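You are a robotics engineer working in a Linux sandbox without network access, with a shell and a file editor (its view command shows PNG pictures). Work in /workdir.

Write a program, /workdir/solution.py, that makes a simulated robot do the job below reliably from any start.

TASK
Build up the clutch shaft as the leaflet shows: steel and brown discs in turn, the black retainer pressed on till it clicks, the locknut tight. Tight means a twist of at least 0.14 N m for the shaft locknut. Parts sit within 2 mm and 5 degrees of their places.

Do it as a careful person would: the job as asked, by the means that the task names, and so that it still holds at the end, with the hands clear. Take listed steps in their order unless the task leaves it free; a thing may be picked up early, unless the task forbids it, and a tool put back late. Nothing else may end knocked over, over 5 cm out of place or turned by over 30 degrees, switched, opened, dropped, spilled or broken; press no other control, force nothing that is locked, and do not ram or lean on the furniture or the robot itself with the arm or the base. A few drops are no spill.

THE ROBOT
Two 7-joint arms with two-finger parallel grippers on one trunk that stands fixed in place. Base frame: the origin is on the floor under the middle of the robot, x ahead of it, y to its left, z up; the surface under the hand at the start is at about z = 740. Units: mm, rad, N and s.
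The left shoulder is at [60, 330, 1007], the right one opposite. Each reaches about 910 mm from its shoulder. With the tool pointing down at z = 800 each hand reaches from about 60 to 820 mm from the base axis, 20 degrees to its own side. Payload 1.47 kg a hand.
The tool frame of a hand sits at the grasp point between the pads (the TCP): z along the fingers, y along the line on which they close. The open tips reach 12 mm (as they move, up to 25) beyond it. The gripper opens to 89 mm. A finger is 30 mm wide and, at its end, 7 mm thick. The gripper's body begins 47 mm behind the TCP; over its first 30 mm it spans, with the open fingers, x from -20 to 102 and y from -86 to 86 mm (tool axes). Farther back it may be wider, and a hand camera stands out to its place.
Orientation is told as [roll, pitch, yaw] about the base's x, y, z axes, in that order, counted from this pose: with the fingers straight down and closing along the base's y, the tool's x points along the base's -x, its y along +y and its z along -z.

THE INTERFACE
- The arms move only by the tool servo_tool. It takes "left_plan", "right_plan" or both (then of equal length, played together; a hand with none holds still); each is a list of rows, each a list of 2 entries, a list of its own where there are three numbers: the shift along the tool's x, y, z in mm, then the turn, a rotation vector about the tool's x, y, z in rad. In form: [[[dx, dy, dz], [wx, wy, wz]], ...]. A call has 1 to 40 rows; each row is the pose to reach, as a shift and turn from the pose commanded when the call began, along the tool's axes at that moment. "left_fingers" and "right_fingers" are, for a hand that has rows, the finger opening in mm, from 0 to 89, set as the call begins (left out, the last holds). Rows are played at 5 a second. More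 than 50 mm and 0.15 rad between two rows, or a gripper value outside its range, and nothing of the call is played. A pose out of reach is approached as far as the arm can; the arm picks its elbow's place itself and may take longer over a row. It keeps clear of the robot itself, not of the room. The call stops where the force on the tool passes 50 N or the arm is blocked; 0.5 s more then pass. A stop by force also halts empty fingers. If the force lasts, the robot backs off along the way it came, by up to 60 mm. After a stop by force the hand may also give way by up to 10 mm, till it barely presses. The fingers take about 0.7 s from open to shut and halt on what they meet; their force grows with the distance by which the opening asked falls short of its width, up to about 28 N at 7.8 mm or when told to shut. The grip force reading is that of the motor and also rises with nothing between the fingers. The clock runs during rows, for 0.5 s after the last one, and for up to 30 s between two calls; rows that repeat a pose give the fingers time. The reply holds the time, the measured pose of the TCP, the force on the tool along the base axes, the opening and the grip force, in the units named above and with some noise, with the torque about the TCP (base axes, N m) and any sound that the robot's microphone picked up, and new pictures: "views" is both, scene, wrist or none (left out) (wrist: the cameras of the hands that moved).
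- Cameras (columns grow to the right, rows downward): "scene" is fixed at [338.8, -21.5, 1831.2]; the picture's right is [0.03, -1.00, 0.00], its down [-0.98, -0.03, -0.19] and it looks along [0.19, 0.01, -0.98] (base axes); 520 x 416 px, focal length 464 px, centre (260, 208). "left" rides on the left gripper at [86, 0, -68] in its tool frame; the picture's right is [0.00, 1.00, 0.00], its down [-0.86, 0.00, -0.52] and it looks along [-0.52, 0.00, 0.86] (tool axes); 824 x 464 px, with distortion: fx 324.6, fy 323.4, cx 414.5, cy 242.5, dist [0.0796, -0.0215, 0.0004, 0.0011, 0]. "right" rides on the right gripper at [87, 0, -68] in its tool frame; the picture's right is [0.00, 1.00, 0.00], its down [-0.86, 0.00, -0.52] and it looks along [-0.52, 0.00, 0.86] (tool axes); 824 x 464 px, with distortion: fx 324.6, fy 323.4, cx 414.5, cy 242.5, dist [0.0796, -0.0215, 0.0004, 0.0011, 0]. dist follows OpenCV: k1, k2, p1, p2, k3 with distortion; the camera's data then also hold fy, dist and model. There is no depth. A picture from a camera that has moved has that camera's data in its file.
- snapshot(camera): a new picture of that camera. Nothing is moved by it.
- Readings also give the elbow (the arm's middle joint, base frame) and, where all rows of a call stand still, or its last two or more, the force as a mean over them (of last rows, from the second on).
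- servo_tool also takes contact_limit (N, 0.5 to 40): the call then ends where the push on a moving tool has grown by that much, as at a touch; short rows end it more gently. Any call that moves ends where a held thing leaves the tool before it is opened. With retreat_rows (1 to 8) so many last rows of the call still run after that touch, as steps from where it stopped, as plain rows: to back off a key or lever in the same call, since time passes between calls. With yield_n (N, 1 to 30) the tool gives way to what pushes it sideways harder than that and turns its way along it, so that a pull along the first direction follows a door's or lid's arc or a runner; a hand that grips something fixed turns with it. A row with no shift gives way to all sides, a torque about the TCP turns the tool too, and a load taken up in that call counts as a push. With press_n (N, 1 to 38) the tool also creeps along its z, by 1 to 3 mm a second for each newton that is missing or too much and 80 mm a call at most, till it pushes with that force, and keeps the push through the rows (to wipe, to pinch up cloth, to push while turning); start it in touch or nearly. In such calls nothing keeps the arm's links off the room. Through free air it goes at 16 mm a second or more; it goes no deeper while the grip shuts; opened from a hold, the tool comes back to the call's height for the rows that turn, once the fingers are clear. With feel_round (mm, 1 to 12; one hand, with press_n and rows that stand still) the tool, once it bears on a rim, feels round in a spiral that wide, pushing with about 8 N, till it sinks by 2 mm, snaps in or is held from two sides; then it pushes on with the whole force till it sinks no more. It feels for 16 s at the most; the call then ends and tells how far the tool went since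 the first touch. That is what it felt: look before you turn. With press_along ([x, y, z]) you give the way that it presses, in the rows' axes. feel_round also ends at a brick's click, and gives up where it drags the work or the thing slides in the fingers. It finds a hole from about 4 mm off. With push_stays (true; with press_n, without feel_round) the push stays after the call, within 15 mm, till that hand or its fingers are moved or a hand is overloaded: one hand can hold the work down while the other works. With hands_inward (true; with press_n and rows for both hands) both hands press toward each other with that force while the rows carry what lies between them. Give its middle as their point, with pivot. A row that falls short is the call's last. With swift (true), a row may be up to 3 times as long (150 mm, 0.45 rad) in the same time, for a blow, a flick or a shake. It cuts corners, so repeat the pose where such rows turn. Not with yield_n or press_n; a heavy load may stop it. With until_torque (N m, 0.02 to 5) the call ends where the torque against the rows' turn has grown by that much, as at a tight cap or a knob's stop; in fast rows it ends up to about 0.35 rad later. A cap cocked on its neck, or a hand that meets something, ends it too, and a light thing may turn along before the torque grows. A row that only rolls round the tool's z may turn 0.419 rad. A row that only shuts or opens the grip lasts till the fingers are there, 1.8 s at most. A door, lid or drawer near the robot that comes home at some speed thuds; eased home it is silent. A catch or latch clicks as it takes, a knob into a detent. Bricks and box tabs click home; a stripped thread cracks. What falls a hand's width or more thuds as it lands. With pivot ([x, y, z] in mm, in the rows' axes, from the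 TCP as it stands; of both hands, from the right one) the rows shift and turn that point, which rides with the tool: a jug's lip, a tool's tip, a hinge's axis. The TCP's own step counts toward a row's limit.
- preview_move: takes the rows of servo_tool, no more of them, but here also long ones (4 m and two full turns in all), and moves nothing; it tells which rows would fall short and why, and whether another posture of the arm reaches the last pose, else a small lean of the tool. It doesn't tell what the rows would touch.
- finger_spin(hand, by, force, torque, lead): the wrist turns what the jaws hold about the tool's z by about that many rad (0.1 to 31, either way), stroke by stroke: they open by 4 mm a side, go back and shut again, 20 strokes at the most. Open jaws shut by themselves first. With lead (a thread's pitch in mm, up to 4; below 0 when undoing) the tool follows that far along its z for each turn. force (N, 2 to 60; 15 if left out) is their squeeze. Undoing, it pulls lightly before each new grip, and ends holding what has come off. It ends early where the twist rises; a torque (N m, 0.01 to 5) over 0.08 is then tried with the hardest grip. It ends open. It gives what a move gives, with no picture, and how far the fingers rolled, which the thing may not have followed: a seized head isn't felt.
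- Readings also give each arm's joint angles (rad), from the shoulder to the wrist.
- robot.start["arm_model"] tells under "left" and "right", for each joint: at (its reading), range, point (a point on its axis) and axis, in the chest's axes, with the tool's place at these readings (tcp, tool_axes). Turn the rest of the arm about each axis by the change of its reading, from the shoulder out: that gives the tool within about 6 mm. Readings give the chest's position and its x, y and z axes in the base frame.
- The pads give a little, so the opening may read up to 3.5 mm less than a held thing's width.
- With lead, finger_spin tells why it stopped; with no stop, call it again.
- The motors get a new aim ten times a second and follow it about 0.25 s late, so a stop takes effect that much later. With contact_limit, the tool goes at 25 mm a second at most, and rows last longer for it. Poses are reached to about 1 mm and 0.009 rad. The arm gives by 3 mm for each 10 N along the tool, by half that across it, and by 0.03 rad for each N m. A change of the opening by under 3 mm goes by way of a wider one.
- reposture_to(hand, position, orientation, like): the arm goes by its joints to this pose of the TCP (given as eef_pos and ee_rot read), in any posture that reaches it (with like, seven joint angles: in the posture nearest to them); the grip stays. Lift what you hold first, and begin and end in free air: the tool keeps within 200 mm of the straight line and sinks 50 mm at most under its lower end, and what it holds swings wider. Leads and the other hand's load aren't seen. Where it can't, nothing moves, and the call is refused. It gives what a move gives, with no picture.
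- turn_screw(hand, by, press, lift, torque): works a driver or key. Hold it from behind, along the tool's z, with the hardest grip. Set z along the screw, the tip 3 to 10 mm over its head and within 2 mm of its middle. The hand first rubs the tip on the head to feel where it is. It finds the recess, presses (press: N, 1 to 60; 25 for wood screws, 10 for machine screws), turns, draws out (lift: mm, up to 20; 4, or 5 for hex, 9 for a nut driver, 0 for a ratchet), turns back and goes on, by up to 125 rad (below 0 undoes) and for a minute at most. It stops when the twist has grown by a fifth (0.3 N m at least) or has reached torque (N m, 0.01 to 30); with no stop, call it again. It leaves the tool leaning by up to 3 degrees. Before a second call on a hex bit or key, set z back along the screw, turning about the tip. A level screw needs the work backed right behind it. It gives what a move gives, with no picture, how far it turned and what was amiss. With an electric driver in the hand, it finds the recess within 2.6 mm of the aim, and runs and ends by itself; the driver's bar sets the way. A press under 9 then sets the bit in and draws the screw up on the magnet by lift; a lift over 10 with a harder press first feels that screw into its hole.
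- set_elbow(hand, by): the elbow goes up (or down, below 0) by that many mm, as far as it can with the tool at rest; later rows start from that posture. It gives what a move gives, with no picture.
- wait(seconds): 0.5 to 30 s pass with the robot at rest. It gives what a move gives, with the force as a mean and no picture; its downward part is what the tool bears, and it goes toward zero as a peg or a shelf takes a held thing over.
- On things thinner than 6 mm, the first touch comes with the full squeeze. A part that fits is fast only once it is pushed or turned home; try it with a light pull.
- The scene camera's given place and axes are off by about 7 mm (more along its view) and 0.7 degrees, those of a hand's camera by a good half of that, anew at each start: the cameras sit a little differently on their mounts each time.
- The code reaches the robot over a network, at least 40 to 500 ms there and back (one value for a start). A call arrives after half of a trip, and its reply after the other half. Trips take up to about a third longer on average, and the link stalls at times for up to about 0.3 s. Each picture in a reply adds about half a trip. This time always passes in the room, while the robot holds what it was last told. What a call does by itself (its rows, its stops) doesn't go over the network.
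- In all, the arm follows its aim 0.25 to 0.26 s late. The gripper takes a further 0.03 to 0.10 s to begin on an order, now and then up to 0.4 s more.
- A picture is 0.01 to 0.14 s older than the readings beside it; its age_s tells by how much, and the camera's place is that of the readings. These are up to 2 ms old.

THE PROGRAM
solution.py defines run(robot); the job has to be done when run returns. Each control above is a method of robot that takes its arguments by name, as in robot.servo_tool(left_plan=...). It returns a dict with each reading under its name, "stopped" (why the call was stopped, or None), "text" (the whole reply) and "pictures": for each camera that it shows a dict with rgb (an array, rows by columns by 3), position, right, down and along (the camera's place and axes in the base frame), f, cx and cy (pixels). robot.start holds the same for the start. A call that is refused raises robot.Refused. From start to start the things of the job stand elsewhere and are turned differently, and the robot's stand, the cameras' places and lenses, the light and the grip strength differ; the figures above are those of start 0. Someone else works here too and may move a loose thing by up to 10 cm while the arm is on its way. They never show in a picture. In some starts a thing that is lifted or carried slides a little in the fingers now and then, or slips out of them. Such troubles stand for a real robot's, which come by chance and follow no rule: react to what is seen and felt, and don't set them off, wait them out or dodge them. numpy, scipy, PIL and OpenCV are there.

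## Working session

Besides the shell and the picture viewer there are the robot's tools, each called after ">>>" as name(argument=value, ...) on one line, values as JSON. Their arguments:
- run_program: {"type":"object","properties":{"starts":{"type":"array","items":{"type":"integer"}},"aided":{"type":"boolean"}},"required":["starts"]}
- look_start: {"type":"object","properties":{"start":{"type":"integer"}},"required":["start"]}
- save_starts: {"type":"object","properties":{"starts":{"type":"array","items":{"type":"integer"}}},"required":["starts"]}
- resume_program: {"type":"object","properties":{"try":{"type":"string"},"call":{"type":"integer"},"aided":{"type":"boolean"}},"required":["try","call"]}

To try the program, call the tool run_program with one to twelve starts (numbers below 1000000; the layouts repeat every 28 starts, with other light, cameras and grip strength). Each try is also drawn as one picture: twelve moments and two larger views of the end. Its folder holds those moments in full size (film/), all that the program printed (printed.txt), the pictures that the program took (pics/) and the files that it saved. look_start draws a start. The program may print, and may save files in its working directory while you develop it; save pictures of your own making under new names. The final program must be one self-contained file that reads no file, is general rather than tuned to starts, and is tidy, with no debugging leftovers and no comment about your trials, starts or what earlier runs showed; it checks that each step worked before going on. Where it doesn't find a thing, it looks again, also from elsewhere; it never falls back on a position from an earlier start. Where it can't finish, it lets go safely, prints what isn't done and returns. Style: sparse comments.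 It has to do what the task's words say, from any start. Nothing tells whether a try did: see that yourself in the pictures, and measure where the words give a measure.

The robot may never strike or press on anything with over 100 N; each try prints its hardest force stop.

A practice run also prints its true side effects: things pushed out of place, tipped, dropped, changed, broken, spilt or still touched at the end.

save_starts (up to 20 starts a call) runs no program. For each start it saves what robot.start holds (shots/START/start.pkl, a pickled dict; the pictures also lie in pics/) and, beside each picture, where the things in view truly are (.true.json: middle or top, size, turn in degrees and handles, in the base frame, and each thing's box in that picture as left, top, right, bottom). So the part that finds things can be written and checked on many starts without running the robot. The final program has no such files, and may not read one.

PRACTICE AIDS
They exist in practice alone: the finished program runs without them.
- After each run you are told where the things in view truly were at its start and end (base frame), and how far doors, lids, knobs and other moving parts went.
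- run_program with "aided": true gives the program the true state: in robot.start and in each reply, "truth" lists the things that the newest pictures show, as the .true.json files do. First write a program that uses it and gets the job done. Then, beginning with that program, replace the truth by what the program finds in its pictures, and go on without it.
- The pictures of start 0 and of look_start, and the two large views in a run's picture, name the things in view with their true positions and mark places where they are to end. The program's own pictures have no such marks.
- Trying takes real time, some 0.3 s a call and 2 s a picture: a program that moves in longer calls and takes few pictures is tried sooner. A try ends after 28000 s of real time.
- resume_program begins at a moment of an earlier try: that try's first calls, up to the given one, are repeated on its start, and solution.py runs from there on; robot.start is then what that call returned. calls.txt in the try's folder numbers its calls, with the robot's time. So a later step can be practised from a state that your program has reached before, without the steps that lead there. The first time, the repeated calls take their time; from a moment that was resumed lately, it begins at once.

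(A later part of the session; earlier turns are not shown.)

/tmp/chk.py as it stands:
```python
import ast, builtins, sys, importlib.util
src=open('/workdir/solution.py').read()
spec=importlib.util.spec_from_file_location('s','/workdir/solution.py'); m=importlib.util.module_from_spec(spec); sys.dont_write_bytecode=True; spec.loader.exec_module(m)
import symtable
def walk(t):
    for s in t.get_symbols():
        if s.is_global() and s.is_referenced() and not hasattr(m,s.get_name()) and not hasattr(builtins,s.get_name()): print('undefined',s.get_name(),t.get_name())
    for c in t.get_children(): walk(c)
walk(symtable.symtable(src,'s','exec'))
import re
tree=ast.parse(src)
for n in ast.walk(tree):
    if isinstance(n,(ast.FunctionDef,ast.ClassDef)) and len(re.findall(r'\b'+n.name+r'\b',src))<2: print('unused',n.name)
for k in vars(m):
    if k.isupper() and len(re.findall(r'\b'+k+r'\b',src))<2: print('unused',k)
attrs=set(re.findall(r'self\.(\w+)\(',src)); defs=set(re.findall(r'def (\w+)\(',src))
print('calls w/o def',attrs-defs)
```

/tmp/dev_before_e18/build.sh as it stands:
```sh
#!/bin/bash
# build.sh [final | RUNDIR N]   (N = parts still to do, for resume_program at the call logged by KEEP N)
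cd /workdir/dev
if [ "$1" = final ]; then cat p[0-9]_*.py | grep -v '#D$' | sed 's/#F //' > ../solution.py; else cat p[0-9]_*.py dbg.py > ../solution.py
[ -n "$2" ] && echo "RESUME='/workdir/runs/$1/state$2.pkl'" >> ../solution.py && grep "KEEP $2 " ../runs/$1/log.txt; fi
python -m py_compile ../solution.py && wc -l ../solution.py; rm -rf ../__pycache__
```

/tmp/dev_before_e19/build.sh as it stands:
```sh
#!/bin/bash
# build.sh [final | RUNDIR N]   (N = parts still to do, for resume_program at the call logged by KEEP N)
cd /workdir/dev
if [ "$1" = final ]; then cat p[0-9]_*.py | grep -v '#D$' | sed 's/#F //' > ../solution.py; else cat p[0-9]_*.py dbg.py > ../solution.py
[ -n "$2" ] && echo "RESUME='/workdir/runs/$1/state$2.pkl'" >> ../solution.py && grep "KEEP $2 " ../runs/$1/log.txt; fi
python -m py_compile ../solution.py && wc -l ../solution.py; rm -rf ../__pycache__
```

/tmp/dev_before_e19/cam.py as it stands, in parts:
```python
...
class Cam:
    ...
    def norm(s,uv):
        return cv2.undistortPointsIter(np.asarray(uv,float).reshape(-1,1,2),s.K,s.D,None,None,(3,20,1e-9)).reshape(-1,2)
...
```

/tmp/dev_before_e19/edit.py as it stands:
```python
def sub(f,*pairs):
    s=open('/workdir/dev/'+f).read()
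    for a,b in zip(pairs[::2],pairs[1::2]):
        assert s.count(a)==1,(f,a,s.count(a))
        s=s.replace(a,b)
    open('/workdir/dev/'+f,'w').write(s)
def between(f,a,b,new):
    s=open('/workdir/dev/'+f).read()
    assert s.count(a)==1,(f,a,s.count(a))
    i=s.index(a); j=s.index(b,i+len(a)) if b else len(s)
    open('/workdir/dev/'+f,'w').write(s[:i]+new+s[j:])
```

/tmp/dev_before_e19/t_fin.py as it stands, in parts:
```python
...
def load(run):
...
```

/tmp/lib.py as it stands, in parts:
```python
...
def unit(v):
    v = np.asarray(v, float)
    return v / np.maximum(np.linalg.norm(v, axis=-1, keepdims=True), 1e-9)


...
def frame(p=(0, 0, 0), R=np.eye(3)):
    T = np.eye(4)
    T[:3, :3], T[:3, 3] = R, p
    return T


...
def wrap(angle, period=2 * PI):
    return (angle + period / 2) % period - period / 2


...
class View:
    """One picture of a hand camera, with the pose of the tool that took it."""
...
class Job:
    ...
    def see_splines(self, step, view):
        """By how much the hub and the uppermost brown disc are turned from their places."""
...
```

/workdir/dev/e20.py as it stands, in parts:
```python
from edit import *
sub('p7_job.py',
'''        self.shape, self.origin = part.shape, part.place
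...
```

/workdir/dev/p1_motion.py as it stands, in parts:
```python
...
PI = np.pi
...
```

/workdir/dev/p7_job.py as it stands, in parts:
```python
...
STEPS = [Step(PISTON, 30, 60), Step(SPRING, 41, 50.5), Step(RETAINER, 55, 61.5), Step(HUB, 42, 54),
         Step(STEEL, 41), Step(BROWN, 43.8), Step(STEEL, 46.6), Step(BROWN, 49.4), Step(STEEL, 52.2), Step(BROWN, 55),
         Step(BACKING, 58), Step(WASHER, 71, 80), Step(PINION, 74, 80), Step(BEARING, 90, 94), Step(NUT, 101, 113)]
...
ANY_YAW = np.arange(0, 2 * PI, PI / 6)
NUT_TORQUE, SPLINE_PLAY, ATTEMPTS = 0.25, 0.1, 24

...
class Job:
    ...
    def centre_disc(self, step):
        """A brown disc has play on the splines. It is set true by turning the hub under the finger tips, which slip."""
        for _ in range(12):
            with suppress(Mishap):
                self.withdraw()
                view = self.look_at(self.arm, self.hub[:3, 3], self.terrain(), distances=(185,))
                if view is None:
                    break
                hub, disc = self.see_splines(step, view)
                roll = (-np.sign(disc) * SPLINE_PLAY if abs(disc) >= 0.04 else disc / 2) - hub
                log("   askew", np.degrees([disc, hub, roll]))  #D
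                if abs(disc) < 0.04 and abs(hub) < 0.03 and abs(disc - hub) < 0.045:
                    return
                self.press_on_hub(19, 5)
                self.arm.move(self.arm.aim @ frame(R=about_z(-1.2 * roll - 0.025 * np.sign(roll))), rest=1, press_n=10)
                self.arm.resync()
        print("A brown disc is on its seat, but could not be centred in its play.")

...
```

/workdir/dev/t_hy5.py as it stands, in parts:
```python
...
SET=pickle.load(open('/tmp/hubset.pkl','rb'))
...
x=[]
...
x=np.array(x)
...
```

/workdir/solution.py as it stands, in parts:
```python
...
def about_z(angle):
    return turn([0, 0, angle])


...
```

>>> run_program(starts=[169,170,171,172])

```text
start 169: the program ran to its end; ended at 1559 s after 928 calls; force stops 0; side effects: none; picture: runs/042_start169/film.png
truly, at the start (base frame, mm): clutch piston middle [528.0, 231.0, 763.0], turned -99.0 degrees; green return spring middle [658.0, -100.0, 759.0], turned 71.0 degrees; splined hub middle [455.0, 21.0, 760.0], turned 150.0 degrees; lugged steel disc middle [710.0, -15.0, 762.0], turned -90.0 degrees; brown sintered disc middle [710.0, -225.0, 762.0], turned -90.0 degrees; lugged steel disc middle [640.0, 85.0, 762.0], turned -90.0 degrees; brown sintered disc middle [640.0, -325.0, 762.0], turned -90.0 degrees; lugged steel disc middle [710.0, 185.0, 762.0], turned -90.0 degrees; brown sintered disc middle [710.0, -425.0, 762.0], turned -90.0 degrees; thick backing disc middle [733.0, 85.0, 765.0], turned -90.0 degrees; brass thrust washer middle [530.0, -245.0, 762.0], turned -90.0 degrees; clutch pinion middle [796.0, -460.0, 754.0], turned -45.0 degrees; blue sealed bearing middle [423.0, -230.0, 745.0], turned -55.0 degrees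; black spring retainer middle [402.0, 141.0, 744.0], turned 96.0 degrees; shaft locknut middle [643.0, -161.0, 759.0], turned -108.0 degrees; clutch basket middle [555.0, -120.0, 811.0], turned -90.0 degrees
truly, at the end (base frame, mm): splined hub middle [556.0, -120.0, 809.0], turned 149.0 degrees; lugged steel disc middle [556.0, -120.0, 806.0], turned -90.0 degrees; lugged steel disc middle [556.0, -120.0, 794.0], turned -90.0 degrees; lugged steel disc middle [556.0, -120.0, 800.0], turned -90.0 degrees; thick backing disc middle [555.0, -119.0, 814.0], turned -90.0 degrees; clutch pinion middle [555.0, -120.0, 834.0], turned 8.0 degrees; blue sealed bearing middle [555.0, -120.0, 847.0], turned -39.0 degrees; shaft locknut middle [555.0, -120.0, 860.0], turned -91.0 degrees; grey laundry tote middle [480.0, 590.0, 782.0], turned -180.0 degrees; orange cloth middle [561.0, -648.0, 758.0], its own corners [[546.0, -665.0, 741.0], [500.0, -589.0, 741.0], [581.0, -558.0, 741.0], [600.0, -723.0, 741.0]], 26% lying open
A brown disc is on its seat, but could not be centred in its play.
The clutch shaft is built up and the locknut is tight.

start 170: the program ran to its end; ended at 1464 s after 894 calls; force stops 0; side effects: none; picture: runs/042_start170/film.png
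truly, at the start (base frame, mm): clutch piston middle [441.0, 101.0, 751.0], turned -115.0 degrees; green return spring middle [597.0, 281.0, 759.0], turned -16.0 degrees; splined hub middle [684.0, 6.0, 766.0], turned 142.0 degrees; lugged steel disc middle [710.0, 85.0, 762.0], turned -90.0 degrees; brown sintered disc middle [710.0, -125.0, 762.0], turned -90.0 degrees; lugged steel disc middle [640.0, 185.0, 762.0], turned -90.0 degrees; brown sintered disc middle [640.0, -225.0, 762.0], turned -90.0 degrees; lugged steel disc middle [710.0, 285.0, 762.0], turned -90.0 degrees; brown sintered disc middle [710.0, -325.0, 762.0], turned -90.0 degrees; thick backing disc middle [733.0, 185.0, 765.0], turned -90.0 degrees; brass thrust washer middle [530.0, -145.0, 762.0], turned -90.0 degrees; clutch pinion middle [629.0, -309.0, 760.0], turned 129.0 degrees; blue sealed bearing middle [476.0, -206.0, 757.0], turned 12.0 degrees; black spring retainer middle [500.0, 288.0, 756.0], turned -130.0 degrees; shaft locknut middle [535.0, -239.0, 759.0], turned -114.0 degrees; clutch basket middle [555.0, -20.0, 811.0], turned -90.0 degrees
truly, at the end (base frame, mm): splined hub middle [556.0, -20.0, 809.0], turned 149.0 degrees; lugged steel disc middle [556.0, -19.0, 806.0], turned -90.0 degrees; brown sintered disc middle [556.0, -19.0, 809.0], turned -90.0 degrees; lugged steel disc middle [556.0, -19.0, 794.0], turned -90.0 degrees; lugged steel disc middle [556.0, -20.0, 800.0], turned -90.0 degrees; thick backing disc middle [556.0, -20.0, 814.0], turned -89.0 degrees; clutch pinion middle [555.0, -20.0, 834.0], turned 155.0 degrees; blue sealed bearing middle [556.0, -20.0, 847.0], turned 26.0 degrees; shaft locknut middle [555.0, -20.0, 860.0], turned -90.0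 degrees; teal t-shirt middle [372.0, 703.0, 794.0], its own corners (two of the hem, then the upper outer ends) [[432.0, 709.0, 746.0], [421.0, 735.0, 745.0], [453.0, 703.0, 758.0], [411.0, 798.0, 783.0]], the middle of its top edge [353.0, 752.0, 848.0], 10% lying open; orange cloth middle [561.0, -548.0, 758.0], its own corners [[546.0, -565.0, 741.0], [500.0, -489.0, 741.0], [581.0, -458.0, 741.0], [600.0, -623.0, 741.0]], 26% lying open; grey laundry tote middle [480.0, 690.0, 782.0], turned -180.0 degrees; red t-shirt middle [590.0, 681.0, 796.0], its own corners (two of the hem, then the upper outer ends) [[650.0, 618.0, 745.0], [644.0, 666.0, 746.0], [593.0, 800.0, 745.0], [685.0, 681.0, 745.0]], the middle of its top edge [584.0, 749.0, 817.0], 12% lying open; checked cloth middle [674.0, -537.0, 762.0], its own corners [[727.0, -575.0, 742.0], [708.0, -467.0, 748.0], [653.0, -410.0, 755.0], [653.0, -618.0, 741.0]], 29% lying open
The clutch shaft is built up and the locknut is tight.

start 171: the program ran to its end; ended at 1780 s after 977 calls; force stops 0; side effects: none; picture: runs/042_start171/film.png
truly, at the start (base frame, mm): clutch piston middle [618.0, 189.0, 763.0], turned 1.0 degrees; green return spring middle [650.0, 461.0, 754.0], turned -108.0 degrees; splined hub middle [818.0, 345.0, 754.0], turned 128.0 degrees; lugged steel disc middle [710.0, 185.0, 762.0], turned -90.0 degrees; brown sintered disc middle [710.0, -25.0, 762.0], turned -90.0 degrees; lugged steel disc middle [640.0, 285.0, 762.0], turned -90.0 degrees; brown sintered disc middle [640.0, -125.0, 762.0], turned -90.0 degrees; lugged steel disc middle [710.0, 385.0, 762.0], turned -90.0 degrees; brown sintered disc middle [710.0, -225.0, 762.0], turned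 -90.0 degrees; thick backing disc middle [733.0, 285.0, 765.0], turned -90.0 degrees; brass thrust washer middle [530.0, -45.0, 762.0], turned -90.0 degrees; clutch pinion middle [530.0, -259.0, 760.0], turned 67.0 degrees; blue sealed bearing middle [408.0, -185.0, 745.0], turned -14.0 degrees; black spring retainer middle [436.0, 169.0, 744.0], turned 149.0 degrees; shaft locknut middle [439.0, -128.0, 747.0], turned 150.0 degrees; clutch basket middle [555.0, 80.0, 811.0], turned -90.0 degrees
truly, at the end (base frame, mm): splined hub middle [555.0, 80.0, 809.0], turned 89.0 degrees; lugged steel disc middle [555.0, 81.0, 806.0], turned -90.0 degrees; lugged steel disc middle [555.0, 80.0, 794.0], turned -90.0 degrees; lugged steel disc middle [555.0, 80.0, 800.0], turned -90.0 degrees; thick backing disc middle [555.0, 81.0, 814.0], turned -90.0 degrees; clutch pinion middle [555.0, 80.0, 834.0], turned 90.0 degrees; blue sealed bearing middle [555.0, 80.0, 847.0], turned 37.0 degrees; shaft locknut middle [555.0, 80.0, 860.0], turned 151.0 degrees; orange cloth middle [561.0, -448.0, 758.0], its own corners [[545.0, -466.0, 741.0], [500.0, -389.0, 741.0], [580.0, -358.0, 741.0], [600.0, -523.0, 741.0]], 26% lying open; checked cloth middle [674.0, -437.0, 762.0], its own corners [[727.0, -475.0, 742.0], [708.0, -367.0, 748.0], [653.0, -310.0, 755.0], [652.0, -518.0, 741.0]], 29% lying open
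Trying again: the pinion was not gripped as meant.
Trying again: the pinion is not where it was.
The clutch shaft is built up and the locknut is tight.

start 172: the program ran to its end; ended at 1463 s after 789 calls; force stops 0; side effects: none; picture: runs/042_start172/film.png
truly, at the start (base frame, mm): clutch piston middle [455.0, -228.0, 758.0], turned 180.0 degrees; green return spring middle [481.0, 72.0, 759.0], turned -43.0 degrees; splined hub middle [822.0, -376.0, 754.0], turned 69.0 degrees; lugged steel disc middle [710.0, -15.0, 762.0], turned -90.0 degrees; brown sintered disc middle [710.0, -225.0, 762.0], turned -90.0 degrees; lugged steel disc middle [640.0, 85.0, 762.0], turned -90.0 degrees; brown sintered disc middle [640.0, -325.0, 762.0], turned -90.0 degrees; lugged steel disc middle [710.0, 185.0, 762.0], turned -90.0 degrees; brown sintered disc middle [710.0, -425.0, 762.0], turned -90.0 degrees; thick backing disc middle [733.0, 85.0, 765.0], turned -90.0 degrees; brass thrust washer middle [530.0, -245.0, 762.0], turned -90.0 degrees; clutch pinion middle [733.0, -325.0, 760.0], turned -90.0 degrees; blue sealed bearing middle [611.0, -223.0, 757.0], turned 35.0 degrees; black spring retainer middle [556.0, 209.0, 756.0], turned 154.0 degrees; shaft locknut middle [613.0, -454.0, 759.0], turned 102.0 degrees; clutch basket middle [555.0, -120.0, 811.0], turned -90.0 degrees
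truly, at the end (base frame, mm): splined hub middle [556.0, -120.0, 809.0], turned 31.0 degrees; lugged steel disc middle [556.0, -120.0, 806.0], turned -91.0 degrees; brown sintered disc middle [556.0, -120.0, 809.0], turned -91.0 degrees; lugged steel disc middle [555.0, -120.0, 794.0], turned -90.0 degrees; lugged steel disc middle [556.0, -120.0, 800.0], turned -90.0 degrees; thick backing disc middle [556.0, -120.0, 814.0], turned -91.0 degrees; brass thrust washer middle [555.0, -120.0, 825.0], turned -78.0 degrees; clutch pinion middle [555.0, -119.0, 834.0], turned -90.0 degrees; blue sealed bearing middle [555.0, -120.0, 847.0], turned 36.0 degrees; shaft locknut middle [555.0, -120.0, 860.0], turned 91.0 degrees; grey laundry tote middle [480.0, 590.0, 782.0], turned -180.0 degrees; red t-shirt middle [590.0, 581.0, 796.0], its own corners (two of the hem, then the upper outer ends) [[651.0, 518.0, 745.0], [644.0, 566.0, 746.0], [593.0, 700.0, 745.0], [685.0, 581.0, 745.0]], the middle of its top edge [584.0, 649.0, 817.0], 12% lying open; orange cloth middle [561.0, -648.0, 758.0], its own corners [[546.0, -665.0, 741.0], [500.0, -589.0, 741.0], [581.0, -558.0, 741.0], [600.0, -723.0, 741.0]], 26% lying open
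The clutch shaft is built up and the locknut is tight.
```

```bash
cd /workdir/dev
cat > t_fin3.py <<'EOF'
from t_fin import *
for run,c in zip(sys.argv[1::2],sys.argv[2::2]):
    c=np.array([*eval(c),808.5]); P,cal=load(run); print(run); k=-1; last=-99
    for n,s,j in P:
        ray=c-j['position']
        if abs(np.linalg.norm(ray)-185)>2.5 or unit(ray)@j['along']<0.92: continue
        R=np.array([j['right'],j['down'],j['along']]); q=R@ray
        if abs(q[0])>2.5 or min(abs(q[1]/q[2]-r) for r in (-.35,-.1,.2))>.012: continue
        if n-last>40: k+=1
        last=n
        v=View(j,89,cal[s][0],0,cal[s][1]); job=Job.__new__(Job); job.basket=frame([*c[:2],811])
        print(' ',k,n,s[0],'hub/disc',np.degrees(job.see_splines(STEPS[min(9,5+2*k)],v)).round(1))
EOF
python t_fin3.py 042_start169 555.5,-120 042_start170 555.5,-20 042_start171 555,80 042_start172 555.5,-120
```

```text
042_start169
  0 341 r hub/disc [-0.9 -7.4]
  0 350 r hub/disc [ 4.9 -3.9]
  0 360 r hub/disc [ 5.6 -3.2]
  0 369 r hub/disc [ 6.2 -2.2]
  0 378 r hub/disc [ 4.5 -2.9]
  0 388 r hub/disc [ 5.9 -2.7]
  0 397 r hub/disc [4.7 0.3]
  0 406 r hub/disc [ 1.5 -1.5]
  0 416 r hub/disc [-1.4 -2.1]
  0 425 r hub/disc [ 4.5 -2. ]
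  0 434 r hub/disc [-3.1 -2.4]
  0 444 r hub/disc [ 4.4 -1.8]
  1 591 r hub/disc [-1.   0.1]
  2 696 r hub/disc [-0.7 -5.1]
  2 705 r hub/disc [ 4.9 -2. ]
  2 714 r hub/disc [-2.1 -0.9]
  2 723 r hub/disc [-0.3 -2.8]
  2 732 r hub/disc [ 3.5 -1. ]
  2 742 r hub/disc [-1.5 -2.2]
  2 751 r hub/disc [ 4.8 -1.8]
  2 760 r hub/disc [-3.1 -0.7]
  2 769 r hub/disc [-1.4 -1.8]
  2 778 r hub/disc [-1.  0.]
042_start170
  0 334 r hub/disc [ 1. -3.]
  0 344 r hub/disc [ 6.8 -1.9]
  0 353 r hub/disc [-2.9 -0.8]
  0 362 r hub/disc [ 0.8 -2.1]
  0 372 r hub/disc [-2.8 -1.2]
  0 381 r hub/disc [ 0.2 -1.4]
  1 503 r hub/disc [0.7 2.8]
  1 513 r hub/disc [-7.7  0.3]
  1 522 r hub/disc [-1.7 -2.7]
  1 531 r hub/disc [ 3.8 -1.6]
  1 541 r hub/disc [-2.1 -2.9]
  1 550 r hub/disc [ 3.  -2.3]
  1 559 r hub/disc [ 6.6 -0.4]
  1 568 r hub/disc [-2.  -1.8]
  2 715 r hub/disc [-1.  -2.5]
  2 724 r hub/disc [ 6.8 -0.8]
  2 733 r hub/disc [1.9 0.3]
  2 742 r hub/disc [-1.  -0.8]
042_start171
  0 398 r hub/disc [ 6.3 -1.7]
  0 407 r hub/disc [-2.9 -1.1]
  0 417 r hub/disc [ 0.8 -0. ]
  1 573 r hub/disc [1.2 6.7]
  1 582 r hub/disc [-2.8  3.2]
  1 592 r hub/disc [-5.   2.1]
  1 601 r hub/disc [-6.7 -0.6]
  1 610 r hub/disc [-0.7 -0.2]
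  2 791 r hub/disc [-0.6 -0.2]
042_start172
  0 361 r hub/disc [ 0.4 -2.8]
  0 370 r hub/disc [ 7.1 -1.9]
  0 380 r hub/disc [-2.5  0.4]
  0 389 r hub/disc [0.9 1.1]
  1 530 r hub/disc [1.2 1. ]
  2 636 r hub/disc [ 0.8 -0.1]
```

```bash
cd /workdir/dev; cat >> t_hy5.py <<'EOF'
for s in np.unique(x[:,0]): y=x[x[:,0]==s,1:]@[.6,.4]; print('mix',s,y.mean().round(2),y.std().round(2),abs(y).max().round(1))
z=np.array([[np.degrees(wrap(np.radians(e['hub']['yaw']-e['top']['yaw']),PI/3))] for e in SET[:73]]).ravel(); print('true hub-disc',np.sort(z.round()))
EOF
python t_hy5.py | tail -9
```

```text
seated hub/disc      73 mean [ 0.07 -0.51] sd [0.39 0.98] max [0.85 2.82]
43.8 34 [-1.03 -0.18] [0.9 1.3] [2.82 4.13]
49.4 20 [-0.22 -0.01] [0.93 1.08] [2.04 2.2 ]
55.0 19 [0.11 0.09] [0.61 0.69] [1.25 1.64]
mix 43.8 -0.69 0.78 2.7
mix 49.4 -0.14 0.85 1.6
mix 55.0 0.1 0.56 1.1
true hub-disc [-7. -7. -7. -6. -6. -6. -5. -5. -4. -3. -2. -2. -2. -1. -1. -1. -1. -1.  0. -0. -0.  0.  0.  1.  1.  1.  1.  1.  1.  1.  1.  1.  2.  2.  2.  2.  2.  2.  2.  3.  3.  3.
  4.  4.  4.  4.  4.  4.  5.  5.  6.  6.  6.  6.  6.  6.  6.  7.  7.  7.  7.  7.  7.  7.  7.  7.  7.  7.  7.  7.  7.  7.  7.]
```

```bash
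cd /workdir/dev; cat > e21.py <<'EOF'
from edit import *
sub('p7_job.py',
"NUT_TORQUE, SPLINE_PLAY, ATTEMPTS = 0.25, 0.1, 24","NUT_TORQUE, SPLINE_PLAY, ATTEMPTS = 0.25, 0.135, 24",
'''                roll = (-np.sign(disc) * SPLINE_PLAY if abs(disc) >= 0.04 else disc / 2) - hub
''','''                roll = (-np.sign(disc) * SPLINE_PLAY if abs(disc) >= 0.04 else disc / 4) - hub
''',
'''                if abs(disc) < 0.04 and abs(hub) < 0.03 and abs(disc - hub) < 0.045:
''','''                if abs(disc) < 0.04 and abs(hub) < 0.04 and abs(disc - hub) < 0.05:
''',
'''frame(R=about_z(-1.2 * roll - 0.025 * np.sign(roll)))''','''frame(R=about_z(-roll - 0.02 * np.sign(roll)))''')
EOF
python e21.py; ./build.sh final; python /tmp/chk.py; awk 'length>120' ../solution.py; grep -n -A20 "def centre_disc" ../solution.py
```

```text
2021 ../solution.py
undefined corner top
calls w/o def set()
1855:    def centre_disc(self, step):
1856-        """A brown disc has play on the splines. It is set true by turning the hub under the finger tips, which slip."""
1857-        for _ in range(12):
1858-            with suppress(Mishap):
1859-                self.withdraw()
1860-                view = self.look_at(self.arm, self.hub[:3, 3], self.terrain(), distances=(185,))
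1861-                if view is None:
1862-                    break
1863-                hub, disc = self.see_splines(step, view)
1864-                roll = (-np.sign(disc) * SPLINE_PLAY if abs(disc) >= 0.04 else disc / 4) - hub
1865-                if abs(disc) < 0.04 and abs(hub) < 0.04 and abs(disc - hub) < 0.05:
1866-                    return
1867-                self.press_on_hub(19, 5)
1868-                self.arm.move(self.arm.aim @ frame(R=about_z(-roll - 0.02 * np.sign(roll))), rest=1, press_n=10)
1869-                self.arm.resync()
1870-        print("A brown disc is on its seat, but could not be centred in its play.")
1871-
1872-    def stand_over_shaft(self, opening, yaws=ANY_YAW):
1873-        self.withdraw()
1874-        arm, (start,) = self.reach_any([[tool_pose([*self.basket[:2, 3], SHAFT_Z + 38], yaw)] for yaw in yaws], opening)
1875-        return arm, start
```

>>> run_program(starts=[173,174,180,183])

```text
start 173: the program ran to its end; ended at 1736 s after 981 calls; force stops 0; side effects: none; picture: runs/043_start173/film.png
truly, at the start (base frame, mm): clutch piston middle [534.0, 341.0, 763.0], turned 87.0 degrees; green return spring middle [656.0, 100.0, 759.0], turned 122.0 degrees; splined hub middle [808.0, 337.0, 754.0], turned -125.0 degrees; lugged steel disc middle [710.0, 185.0, 762.0], turned -90.0 degrees; brown sintered disc middle [710.0, -25.0, 762.0], turned -90.0 degrees; lugged steel disc middle [640.0, 285.0, 762.0], turned -90.0 degrees; brown sintered disc middle [640.0, -125.0, 762.0], turned -90.0 degrees; lugged steel disc middle [710.0, 385.0, 762.0], turned -90.0 degrees; brown sintered disc middle [710.0, -225.0, 762.0], turned -90.0 degrees; thick backing disc middle [733.0, 285.0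, 765.0], turned -90.0 degrees; brass thrust washer middle [530.0, -45.0, 762.0], turned -90.0 degrees; clutch pinion middle [460.0, -215.0, 756.0], turned 99.0 degrees; blue sealed bearing middle [748.0, 74.0, 757.0], turned 82.0 degrees; black spring retainer middle [431.0, 302.0, 744.0], turned 59.0 degrees; shaft locknut middle [645.0, -15.0, 759.0], turned -18.0 degrees; orange cloth middle [561.0, -448.0, 758.0], its own corners [[545.0, -466.0, 741.0], [500.0, -389.0, 741.0], [580.0, -358.0, 741.0], [600.0, -523.0, 741.0]], 26% lying open
truly, at the end (base frame, mm): splined hub middle [555.0, 79.0, 809.0], turned -90.0 degrees; lugged steel disc middle [555.0, 79.0, 800.0], turned -90.0 degrees; lugged steel disc middle [555.0, 79.0, 794.0], turned -90.0 degrees; lugged steel disc middle [555.0, 79.0, 806.0], turned -90.0 degrees; thick backing disc middle [556.0, 80.0, 814.0], turned -89.0 degrees; clutch pinion middle [555.0, 79.0, 834.0], turned 107.0 degrees; blue sealed bearing middle [554.0, 79.0, 847.0], turned 68.0 degrees; shaft locknut middle [555.0, 79.0, 860.0], turned -30.0 degrees; orange cloth middle [561.0, -448.0, 758.0], its own corners [[545.0, -466.0, 741.0], [500.0, -389.0, 741.0], [580.0, -358.0, 741.0], [600.0, -523.0, 741.0]], 26% lying open; checked cloth middle [674.0, -437.0, 762.0], its own corners [[727.0, -475.0, 742.0], [708.0, -367.0, 748.0], [653.0, -310.0, 755.0], [652.0, -518.0, 741.0]], 29% lying open
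Trying again: the steel disc slipped from the fingers.
Trying again: the steel disc slipped from the fingers.
Trying again: the washer slipped from the fingers.
The clutch shaft is built up and the locknut is tight.

start 174: the program ran to its end; ended at 1963 s after 963 calls; force stops 0; side effects: none; picture: runs/043_start174/film.png
truly, at the start (base frame, mm): clutch piston middle [739.0, 333.0, 751.0], turned -94.0 degrees; green return spring middle [502.0, -119.0, 747.0], turned 30.0 degrees; splined hub middle [685.0, -360.0, 766.0], turned 176.0 degrees; lugged steel disc middle [760.0, 35.0, 762.0], turned -90.0 degrees; brown sintered disc middle [760.0, -175.0, 762.0], turned -90.0 degrees; lugged steel disc middle [690.0, 135.0, 762.0], turned -90.0 degrees; brown sintered disc middle [690.0, -275.0, 762.0], turned -90.0 degrees; lugged steel disc middle [760.0, 235.0, 762.0], turned -90.0 degrees; brown sintered disc middle [760.0, -375.0, 762.0], turned -90.0 degrees; thick backing disc middle [783.0, 135.0, 765.0], turned -90.0 degrees; brass thrust washer middle [580.0, -195.0, 762.0], turned -90.0 degrees; clutch pinion middle [636.0, -204.0, 760.0], turned 91.0 degrees; blue sealed bearing middle [648.0, -410.0, 757.0], turned -87.0 degrees; black spring retainer middle [430.0, 94.0, 744.0], turned 44.0 degrees; shaft locknut middle [498.0, -310.0, 747.0], turned -172.0 degrees; clutch basket middle [605.0, -70.0, 811.0], turned -90.0 degrees
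truly, at the end (base frame, mm): splined hub middle [605.0, -70.0, 809.0], turned 149.0 degrees; lugged steel disc middle [605.0, -70.0, 806.0], turned -90.0 degrees; lugged steel disc middle [605.0, -69.0, 794.0], turned -90.0 degrees; lugged steel disc middle [605.0, -69.0, 800.0], turned -90.0 degrees; thick backing disc middle [606.0, -70.0, 814.0], turned -91.0 degrees; clutch pinion middle [605.0, -69.0, 834.0], turned 105.0 degrees; blue sealed bearing middle [605.0, -69.0, 847.0], turned -57.0 degrees; shaft locknut middle [605.0, -70.0, 860.0], turned -150.0 degrees; grey laundry tote middle [530.0, 640.0, 782.0], turned -180.0 degrees; orange cloth middle [611.0, -598.0, 758.0], its own corners [[596.0, -615.0, 741.0], [550.0, -539.0, 741.0], [631.0, -508.0, 741.0], [650.0, -673.0, 741.0]], 26% lying open; red t-shirt middle [640.0, 631.0, 796.0], its own corners (two of the hem, then the upper outer ends) [[701.0, 568.0, 745.0], [694.0, 616.0, 746.0], [643.0, 750.0, 745.0], [735.0, 631.0, 745.0]], the middle of its top edge [634.0, 699.0, 817.0], 12% lying open
Trying again: the locknut is not where it was.
Trying again: the locknut seems to have moved.
The clutch shaft is built up and the locknut is tight.

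start 180: the program ran to its end; ended at 1967 s after 940 calls; force stops 0; side effects: none; picture: runs/043_start180/film.png
truly, at the start (base frame, mm): clutch piston middle [436.0, 191.0, 751.0], turned -128.0 degrees; green return spring middle [806.0, 169.0, 747.0], turned -2.0 degrees; splined hub middle [600.0, 2.0, 766.0], turned 8.0 degrees; lugged steel disc middle [710.0, -15.0, 762.0], turned -90.0 degrees; brown sintered disc middle [710.0, -225.0, 762.0], turned -90.0 degrees; lugged steel disc middle [640.0, 85.0, 762.0], turned -90.0 degrees; brown sintered disc middle [640.0, -325.0, 762.0], turned -90.0 degrees; lugged steel disc middle [710.0, 185.0, 762.0], turned -90.0 degrees; brown sintered disc middle [710.0, -425.0, 762.0], turned -90.0 degrees; thick backing disc middle [733.0, 85.0, 765.0], turned -90.0 degrees; brass thrust washer middle [530.0, -245.0, 762.0], turned -90.0 degrees; clutch pinion middle [463.0, -354.0, 756.0], turned -137.0 degrees; blue sealed bearing middle [814.0, -440.0, 745.0], turned 149.0 degrees; black spring retainer middle [547.0, 211.0, 756.0], turned 166.0 degrees; shaft locknut middle [514.0, -469.0, 759.0], turned -37.0 degrees; clutch basket middle [555.0, -120.0, 811.0], turned -90.0 degrees
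truly, at the end (base frame, mm): splined hub middle [556.0, -119.0, 809.0], turned 29.0 degrees; lugged steel disc middle [556.0, -119.0, 806.0], turned -91.0 degrees; lugged steel disc middle [555.0, -120.0, 794.0], turned -89.0 degrees; lugged steel disc middle [556.0, -119.0, 800.0], turned -91.0 degrees; brown sintered disc middle [556.0, -119.0, 809.0], turned -91.0 degrees; thick backing disc middle [555.0, -120.0, 814.0], turned -91.0 degrees; brass thrust washer middle [555.0, -120.0, 825.0], turned -82.0 degrees; clutch pinion middle [555.0, -120.0, 834.0], turned -137.0 degrees; blue sealed bearing middle [555.0, -120.0, 847.0], turned 142.0 degrees; shaft locknut middle [555.0, -120.0, 860.0], turned 31.0 degrees; teal t-shirt middle [372.0, 603.0, 794.0], its own corners (two of the hem, then the upper outer ends) [[432.0, 609.0, 746.0], [421.0, 635.0, 745.0], [453.0, 603.0, 758.0], [411.0, 698.0, 783.0]], the middle of its top edge [353.0, 652.0, 848.0], 10% lying open; grey laundry tote middle [480.0, 590.0, 782.0], turned -180.0 degrees; red t-shirt middle [590.0, 581.0, 796.0], its own corners (two of the hem, then the upper outer ends) [[651.0, 518.0, 745.0], [644.0, 566.0, 746.0], [593.0, 700.0, 745.0], [685.0, 581.0, 745.0]], the middle of its top edge [584.0, 649.0, 817.0], 12% lying open; orange cloth middle [561.0, -648.0, 758.0], its own corners [[546.0, -665.0, 741.0], [500.0, -589.0, 741.0], [581.0, -558.0, 741.0], [600.0, -723.0, 741.0]], 26% lying open
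Trying again: the piston seems to have moved.
Trying again: the piston is not where it was.
The clutch shaft is built up and the locknut is tight.

start 183: the program ran to its end; ended at 1373 s after 836 calls; force stops 0; side effects: none; picture: runs/043_start183/film.png
truly, at the start (base frame, mm): clutch piston middle [439.0, 192.0, 751.0], turned 108.0 degrees; green return spring middle [558.0, 220.0, 759.0], turned -143.0 degrees; splined hub middle [789.0, -358.0, 762.0], turned -116.0 degrees; lugged steel disc middle [710.0, 85.0, 762.0], turned -90.0 degrees; brown sintered disc middle [710.0, -125.0, 762.0], turned -90.0 degrees; lugged steel disc middle [640.0, 185.0, 762.0], turned -90.0 degrees; brown sintered disc middle [640.0, -225.0, 762.0], turned -90.0 degrees; lugged steel disc middle [710.0, 285.0, 762.0], turned -90.0 degrees; brown sintered disc middle [710.0, -325.0, 762.0], turned -90.0 degrees; thick backing disc middle [733.0, 185.0, 765.0], turned -90.0 degrees; brass thrust washer middle [530.0, -145.0, 762.0], turned -90.0 degrees; clutch pinion middle [447.0, -256.0, 748.0], turned -113.0 degrees; blue sealed bearing middle [623.0, -155.0, 757.0], turned 132.0 degrees; black spring retainer middle [894.0, 235.0, 744.0], turned -75.0 degrees; shaft locknut middle [479.0, -344.0, 759.0], turned -180.0 degrees; clutch basket middle [555.0, -20.0, 811.0], turned -90.0 degrees
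truly, at the end (base frame, mm): splined hub middle [556.0, -20.0, 809.0], turned -92.0 degrees; lugged steel disc middle [556.0, -20.0, 806.0], turned -90.0 degrees; brown sintered disc middle [556.0, -20.0, 809.0], turned -89.0 degrees; lugged steel disc middle [556.0, -20.0, 794.0], turned -90.0 degrees; lugged steel disc middle [556.0, -20.0, 800.0], turned -90.0 degrees; thick backing disc middle [556.0, -20.0, 814.0], turned -90.0 degrees; brass thrust washer middle [556.0, -19.0, 825.0], turned -82.0 degrees; clutch pinion middle [555.0, -20.0, 834.0], turned -106.0 degrees; blue sealed bearing middle [555.0, -20.0, 847.0], turned 174.0 degrees; shaft locknut middle [555.0, -20.0, 860.0], turned -150.0 degrees; orange cloth middle [561.0, -548.0, 758.0], its own corners [[546.0, -565.0, 741.0], [500.0, -489.0, 741.0], [581.0, -458.0, 741.0], [600.0, -623.0, 741.0]], 26% lying open; grey laundry tote middle [480.0, 690.0, 782.0], turned -180.0 degrees; checked cloth middle [674.0, -537.0, 762.0], its own corners [[727.0, -575.0, 742.0], [708.0, -467.0, 748.0], [653.0, -410.0, 755.0], [653.0, -618.0, 741.0]], 29% lying open
Trying again: the spring was not gripped as meant.
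Trying again: the spring is not where it was.
The clutch shaft is built up and the locknut is tight.
```

```bash
cd /workdir; wc -l solution.py; md5sum solution.py; ls; python -m py_compile solution.py && echo ok
```

```text
2021 solution.py
3212f9684f5285b798a5c29363a80b7e  solution.py
dev
pics
runs
shots
solution.py
start0
ok
```

>>> run_program(starts=[188,189,190,195])

```text
start 188: the program ran to its end; ended at 1567 s after 936 calls; force stops 0; side effects: none; picture: runs/044_start188/film.png
truly, at the start (base frame, mm): clutch piston middle [455.0, -147.0, 758.0], turned 93.0 degrees; green return spring middle [742.0, 259.0, 754.0], turned -160.0 degrees; splined hub middle [506.0, -4.0, 766.0], turned 23.0 degrees; lugged steel disc middle [710.0, -15.0, 762.0], turned -90.0 degrees; brown sintered disc middle [710.0, -225.0, 762.0], turned -90.0 degrees; lugged steel disc middle [640.0, 85.0, 762.0], turned -90.0 degrees; brown sintered disc middle [640.0, -325.0, 762.0], turned -90.0 degrees; lugged steel disc middle [710.0, 185.0, 762.0], turned -90.0 degrees; brown sintered disc middle [710.0, -425.0, 762.0], turned -90.0 degrees; thick backing disc middle [733.0, 85.0, 765.0], turned -90.0 degrees; brass thrust washer middle [530.0, -245.0, 762.0], turned -90.0 degrees; clutch pinion middle [733.0, -325.0, 760.0], turned -90.0 degrees; blue sealed bearing middle [779.0, -405.0, 755.0], turned 60.0 degrees; black spring retainer middle [629.0, 255.0, 753.0], turned -79.0 degrees; shaft locknut middle [552.0, -346.0, 759.0], turned 5.0 degrees; teal t-shirt middle [373.0, 602.0, 794.0], its own corners (two of the hem, then the upper outer ends) [[433.0, 609.0, 746.0], [422.0, 635.0, 745.0], [454.0, 603.0, 758.0], [411.0, 698.0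, 783.0]], the middle of its top edge [353.0, 652.0, 848.0], 10% lying open
truly, at the end (base frame, mm): splined hub middle [556.0, -120.0, 809.0], turned 31.0 degrees; lugged steel disc middle [556.0, -120.0, 806.0], turned -89.0 degrees; lugged steel disc middle [556.0, -120.0, 794.0], turned -89.0 degrees; lugged steel disc middle [556.0, -120.0, 800.0], turned -90.0 degrees; thick backing disc middle [556.0, -120.0, 814.0], turned -91.0 degrees; clutch pinion middle [555.0, -121.0, 834.0], turned -90.0 degrees; blue sealed bearing middle [556.0, -120.0, 847.0], turned 159.0 degrees; shaft locknut middle [555.0, -120.0, 860.0], turned 30.0 degrees; grey laundry tote middle [480.0, 590.0, 782.0], turned 180.0 degrees; red t-shirt middle [590.0, 581.0, 796.0], its own corners (two of the hem, then the upper outer ends) [[651.0, 518.0, 745.0], [644.0, 565.0, 746.0], [593.0, 700.0, 745.0], [686.0, 581.0, 745.0]], the middle of its top edge [584.0, 648.0, 817.0], 12% lying open; orange cloth middle [561.0, -648.0, 758.0], its own corners [[545.0, -666.0, 741.0], [500.0, -589.0, 741.0], [580.0, -558.0, 741.0], [600.0, -723.0, 741.0]], 26% lying open
Trying again: the fingers met something on their way to the bearing.
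The clutch shaft is built up and the locknut is tight.

start 189: the program ran to its end; ended at 1381 s after 814 calls; force stops 0; side effects: none; picture: runs/044_start189/film.png
truly, at the start (base frame, mm): clutch piston middle [600.0, 423.0, 763.0], turned 166.0 degrees; green return spring middle [508.0, 331.0, 754.0], turned 99.0 degrees; splined hub middle [658.0, 176.0, 766.0], turned -27.0 degrees; lugged steel disc middle [760.0, 185.0, 762.0], turned -90.0 degrees; brown sintered disc middle [760.0, -25.0, 762.0], turned -90.0 degrees; lugged steel disc middle [690.0, 285.0, 762.0], turned -90.0 degrees; brown sintered disc middle [690.0, -125.0, 762.0], turned -90.0 degrees; lugged steel disc middle [760.0, 385.0, 762.0], turned -90.0 degrees; brown sintered disc middle [760.0, -225.0, 762.0], turned -90.0 degrees; thick backing disc middle [783.0, 285.0, 765.0], turned -90.0 degrees; brass thrust washer middle [580.0, -45.0, 762.0], turned -90.0 degrees; clutch pinion middle [656.0, -230.0, 760.0], turned -79.0 degrees; blue sealed bearing middle [530.0, -265.0, 757.0], turned 171.0 degrees; black spring retainer middle [688.0, 406.0, 756.0], turned 179.0 degrees; shaft locknut middle [516.0, -205.0, 754.0], turned 36.0 degrees; clutch basket middle [605.0, 80.0, 811.0], turned -90.0 degrees
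truly, at the end (base frame, mm): splined hub middle [606.0, 80.0, 809.0], turned -30.0 degrees; lugged steel disc middle [606.0, 81.0, 806.0], turned -90.0 degrees; lugged steel disc middle [605.0, 80.0, 794.0], turned -90.0 degrees; lugged steel disc middle [606.0, 79.0, 800.0], turned -90.0 degrees; thick backing disc middle [606.0, 80.0, 814.0], turned -91.0 degrees; clutch pinion middle [605.0, 80.0, 834.0], turned -25.0 degrees; blue sealed bearing middle [605.0, 80.0, 847.0], turned -159.0 degrees; shaft locknut middle [605.0, 80.0, 860.0], turned -28.0 degrees; orange cloth middle [611.0, -448.0, 758.0], its own corners [[596.0, -465.0, 741.0], [550.0, -389.0, 741.0], [631.0, -358.0, 741.0], [650.0, -523.0, 741.0]], 26% lying open
The clutch shaft is built up and the locknut is tight.

start 190: the program ran to its end; ended at 1591 s after 1007 calls; force stops 0; side effects: none; picture: runs/044_start190/film.png
truly, at the start (base frame, mm): clutch piston middle [736.0, -29.0, 763.0], turned -4.0 degrees; green return spring middle [459.0, 330.0, 747.0], turned -42.0 degrees; splined hub middle [645.0, -131.0, 766.0], turned 103.0 degrees; lugged steel disc middle [710.0, 85.0, 762.0], turned -90.0 degrees; brown sintered disc middle [710.0, -125.0, 762.0], turned -90.0 degrees; lugged steel disc middle [640.0, 185.0, 762.0], turned -90.0 degrees; brown sintered disc middle [640.0, -225.0, 762.0], turned -90.0 degrees; lugged steel disc middle [710.0, 285.0, 762.0], turned -90.0 degrees; brown sintered disc middle [710.0, -325.0, 762.0], turned -90.0 degrees; thick backing disc middle [733.0, 185.0, 765.0], turned -90.0 degrees; brass thrust washer middle [530.0, -145.0, 762.0], turned -90.0 degrees; clutch pinion middle [461.0, -294.0, 756.0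], turned 160.0 degrees; blue sealed bearing middle [850.0, -328.0, 745.0], turned 25.0 degrees; black spring retainer middle [440.0, 66.0, 744.0], turned -64.0 degrees; shaft locknut middle [479.0, -166.0, 759.0], turned -135.0 degrees; teal t-shirt middle [372.0, 703.0, 794.0], its own corners (two of the hem, then the upper outer ends) [[432.0, 709.0, 746.0], [421.0, 735.0, 745.0], [453.0, 703.0, 758.0], [411.0, 798.0, 783.0]], the middle of its top edge [353.0, 752.0, 848.0], 10% lying open
truly, at the end (base frame, mm): splined hub middle [556.0, -20.0, 809.0], turned 28.0 degrees; lugged steel disc middle [556.0, -20.0, 806.0], turned -91.0 degrees; lugged steel disc middle [556.0, -20.0, 794.0], turned -90.0 degrees; lugged steel disc middle [556.0, -20.0, 800.0], turned -91.0 degrees; thick backing disc middle [556.0, -20.0, 814.0], turned -89.0 degrees; clutch pinion middle [556.0, -19.0, 834.0], turned 155.0 degrees; blue sealed bearing middle [556.0, -20.0, 847.0], turned 8.0 degrees; shaft locknut middle [555.0, -20.0, 860.0], turned -150.0 degrees; orange cloth middle [561.0, -548.0, 758.0], its own corners [[546.0, -565.0, 741.0], [500.0, -489.0, 741.0], [581.0, -458.0, 741.0], [600.0, -623.0, 741.0]], 26% lying open; grey laundry tote middle [480.0, 690.0, 782.0], turned -180.0 degrees; red t-shirt middle [590.0, 681.0, 796.0], its own corners (two of the hem, then the upper outer ends) [[650.0, 618.0, 745.0], [644.0, 666.0, 746.0], [593.0, 800.0, 745.0], [685.0, 681.0, 745.0]], the middle of its top edge [584.0, 749.0, 817.0], 12% lying open; checked cloth middle [674.0, -537.0, 762.0], its own corners [[727.0, -575.0, 742.0], [708.0, -467.0, 748.0], [653.0, -410.0, 755.0], [653.0, -618.0, 741.0]], 29% lying open
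Trying again: the hub is not where it was.
Trying again: the hub slipped from the fingers.
The clutch shaft is built up and the locknut is tight.

start 195: the program ran to its end; ended at 1746 s after 981 calls; force stops 0; side effects: none; picture: runs/044_start195/film.png
truly, at the start (base frame, mm): clutch piston middle [507.0, 172.0, 758.0], turned 116.0 degrees; green return spring middle [562.0, 317.0, 754.0], turned -170.0 degrees; splined hub middle [512.0, -199.0, 762.0], turned 64.0 degrees; lugged steel disc middle [760.0, 35.0, 762.0], turned -90.0 degrees; brown sintered disc middle [760.0, -175.0, 762.0], turned -90.0 degrees; lugged steel disc middle [690.0, 135.0, 762.0], turned -90.0 degrees; brown sintered disc middle [690.0, -275.0, 762.0], turned -90.0 degrees; lugged steel disc middle [760.0, 235.0, 762.0], turned -90.0 degrees; brown sintered disc middle [760.0, -375.0, 762.0], turned -90.0 degrees; thick backing disc middle [783.0, 135.0, 765.0], turned -90.0 degrees; brass thrust washer middle [580.0, -195.0, 762.0], turned -90.0 degrees; clutch pinion middle [674.0, -378.0, 760.0], turned -40.0 degrees; blue sealed bearing middle [606.0, -311.0, 757.0], turned 0.0 degrees; black spring retainer middle [609.0, 131.0, 756.0], turned -73.0 degrees; shaft locknut middle [542.0, -413.0, 759.0], turned -30.0 degrees; clutch basket middle [605.0, -70.0, 811.0], turned -90.0 degrees
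truly, at the end (base frame, mm): splined hub middle [606.0, -70.0, 809.0], turned 28.0 degrees; lugged steel disc middle [605.0, -70.0, 806.0], turned -90.0 degrees; brown sintered disc middle [605.0, -70.0, 809.0], turned -90.0 degrees; lugged steel disc middle [605.0, -70.0, 794.0], turned -90.0 degrees; lugged steel disc middle [606.0, -70.0, 800.0], turned -90.0 degrees; thick backing disc middle [605.0, -70.0, 814.0], turned -90.0 degrees; brass thrust washer middle [605.0, -69.0, 825.0], turned -75.0 degrees; clutch pinion middle [605.0, -69.0, 834.0], turned -25.0 degrees; blue sealed bearing middle [605.0, -70.0, 847.0], turned 27.0 degrees; shaft locknut middle [605.0, -70.0, 860.0], turned 26.0 degrees; teal t-shirt middle [422.0, 653.0, 794.0], its own corners (two of the hem, then the upper outer ends) [[482.0, 659.0, 746.0], [471.0, 685.0, 745.0], [503.0, 653.0, 758.0], [461.0, 748.0, 783.0]], the middle of its top edge [403.0, 702.0, 848.0], 10% lying open; grey laundry tote middle [530.0, 640.0, 782.0], turned -180.0 degrees; orange cloth middle [611.0, -598.0, 758.0], its own corners [[596.0, -615.0, 741.0], [550.0, -539.0, 741.0], [631.0, -508.0, 741.0], [650.0, -673.0, 741.0]], 26% lying open; red t-shirt middle [640.0, 631.0, 796.0], its own corners (two of the hem, then the upper outer ends) [[701.0, 568.0, 745.0], [694.0, 616.0, 746.0], [643.0, 750.0, 745.0], [735.0, 631.0, 745.0]], the middle of its top edge [634.0, 699.0, 817.0], 12% lying open
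Trying again: the spring was not gripped as meant.
Trying again: the bearing was not gripped as meant.
Trying again: the bearing is not where it was.
The clutch shaft is built up and the locknut is tight.
```

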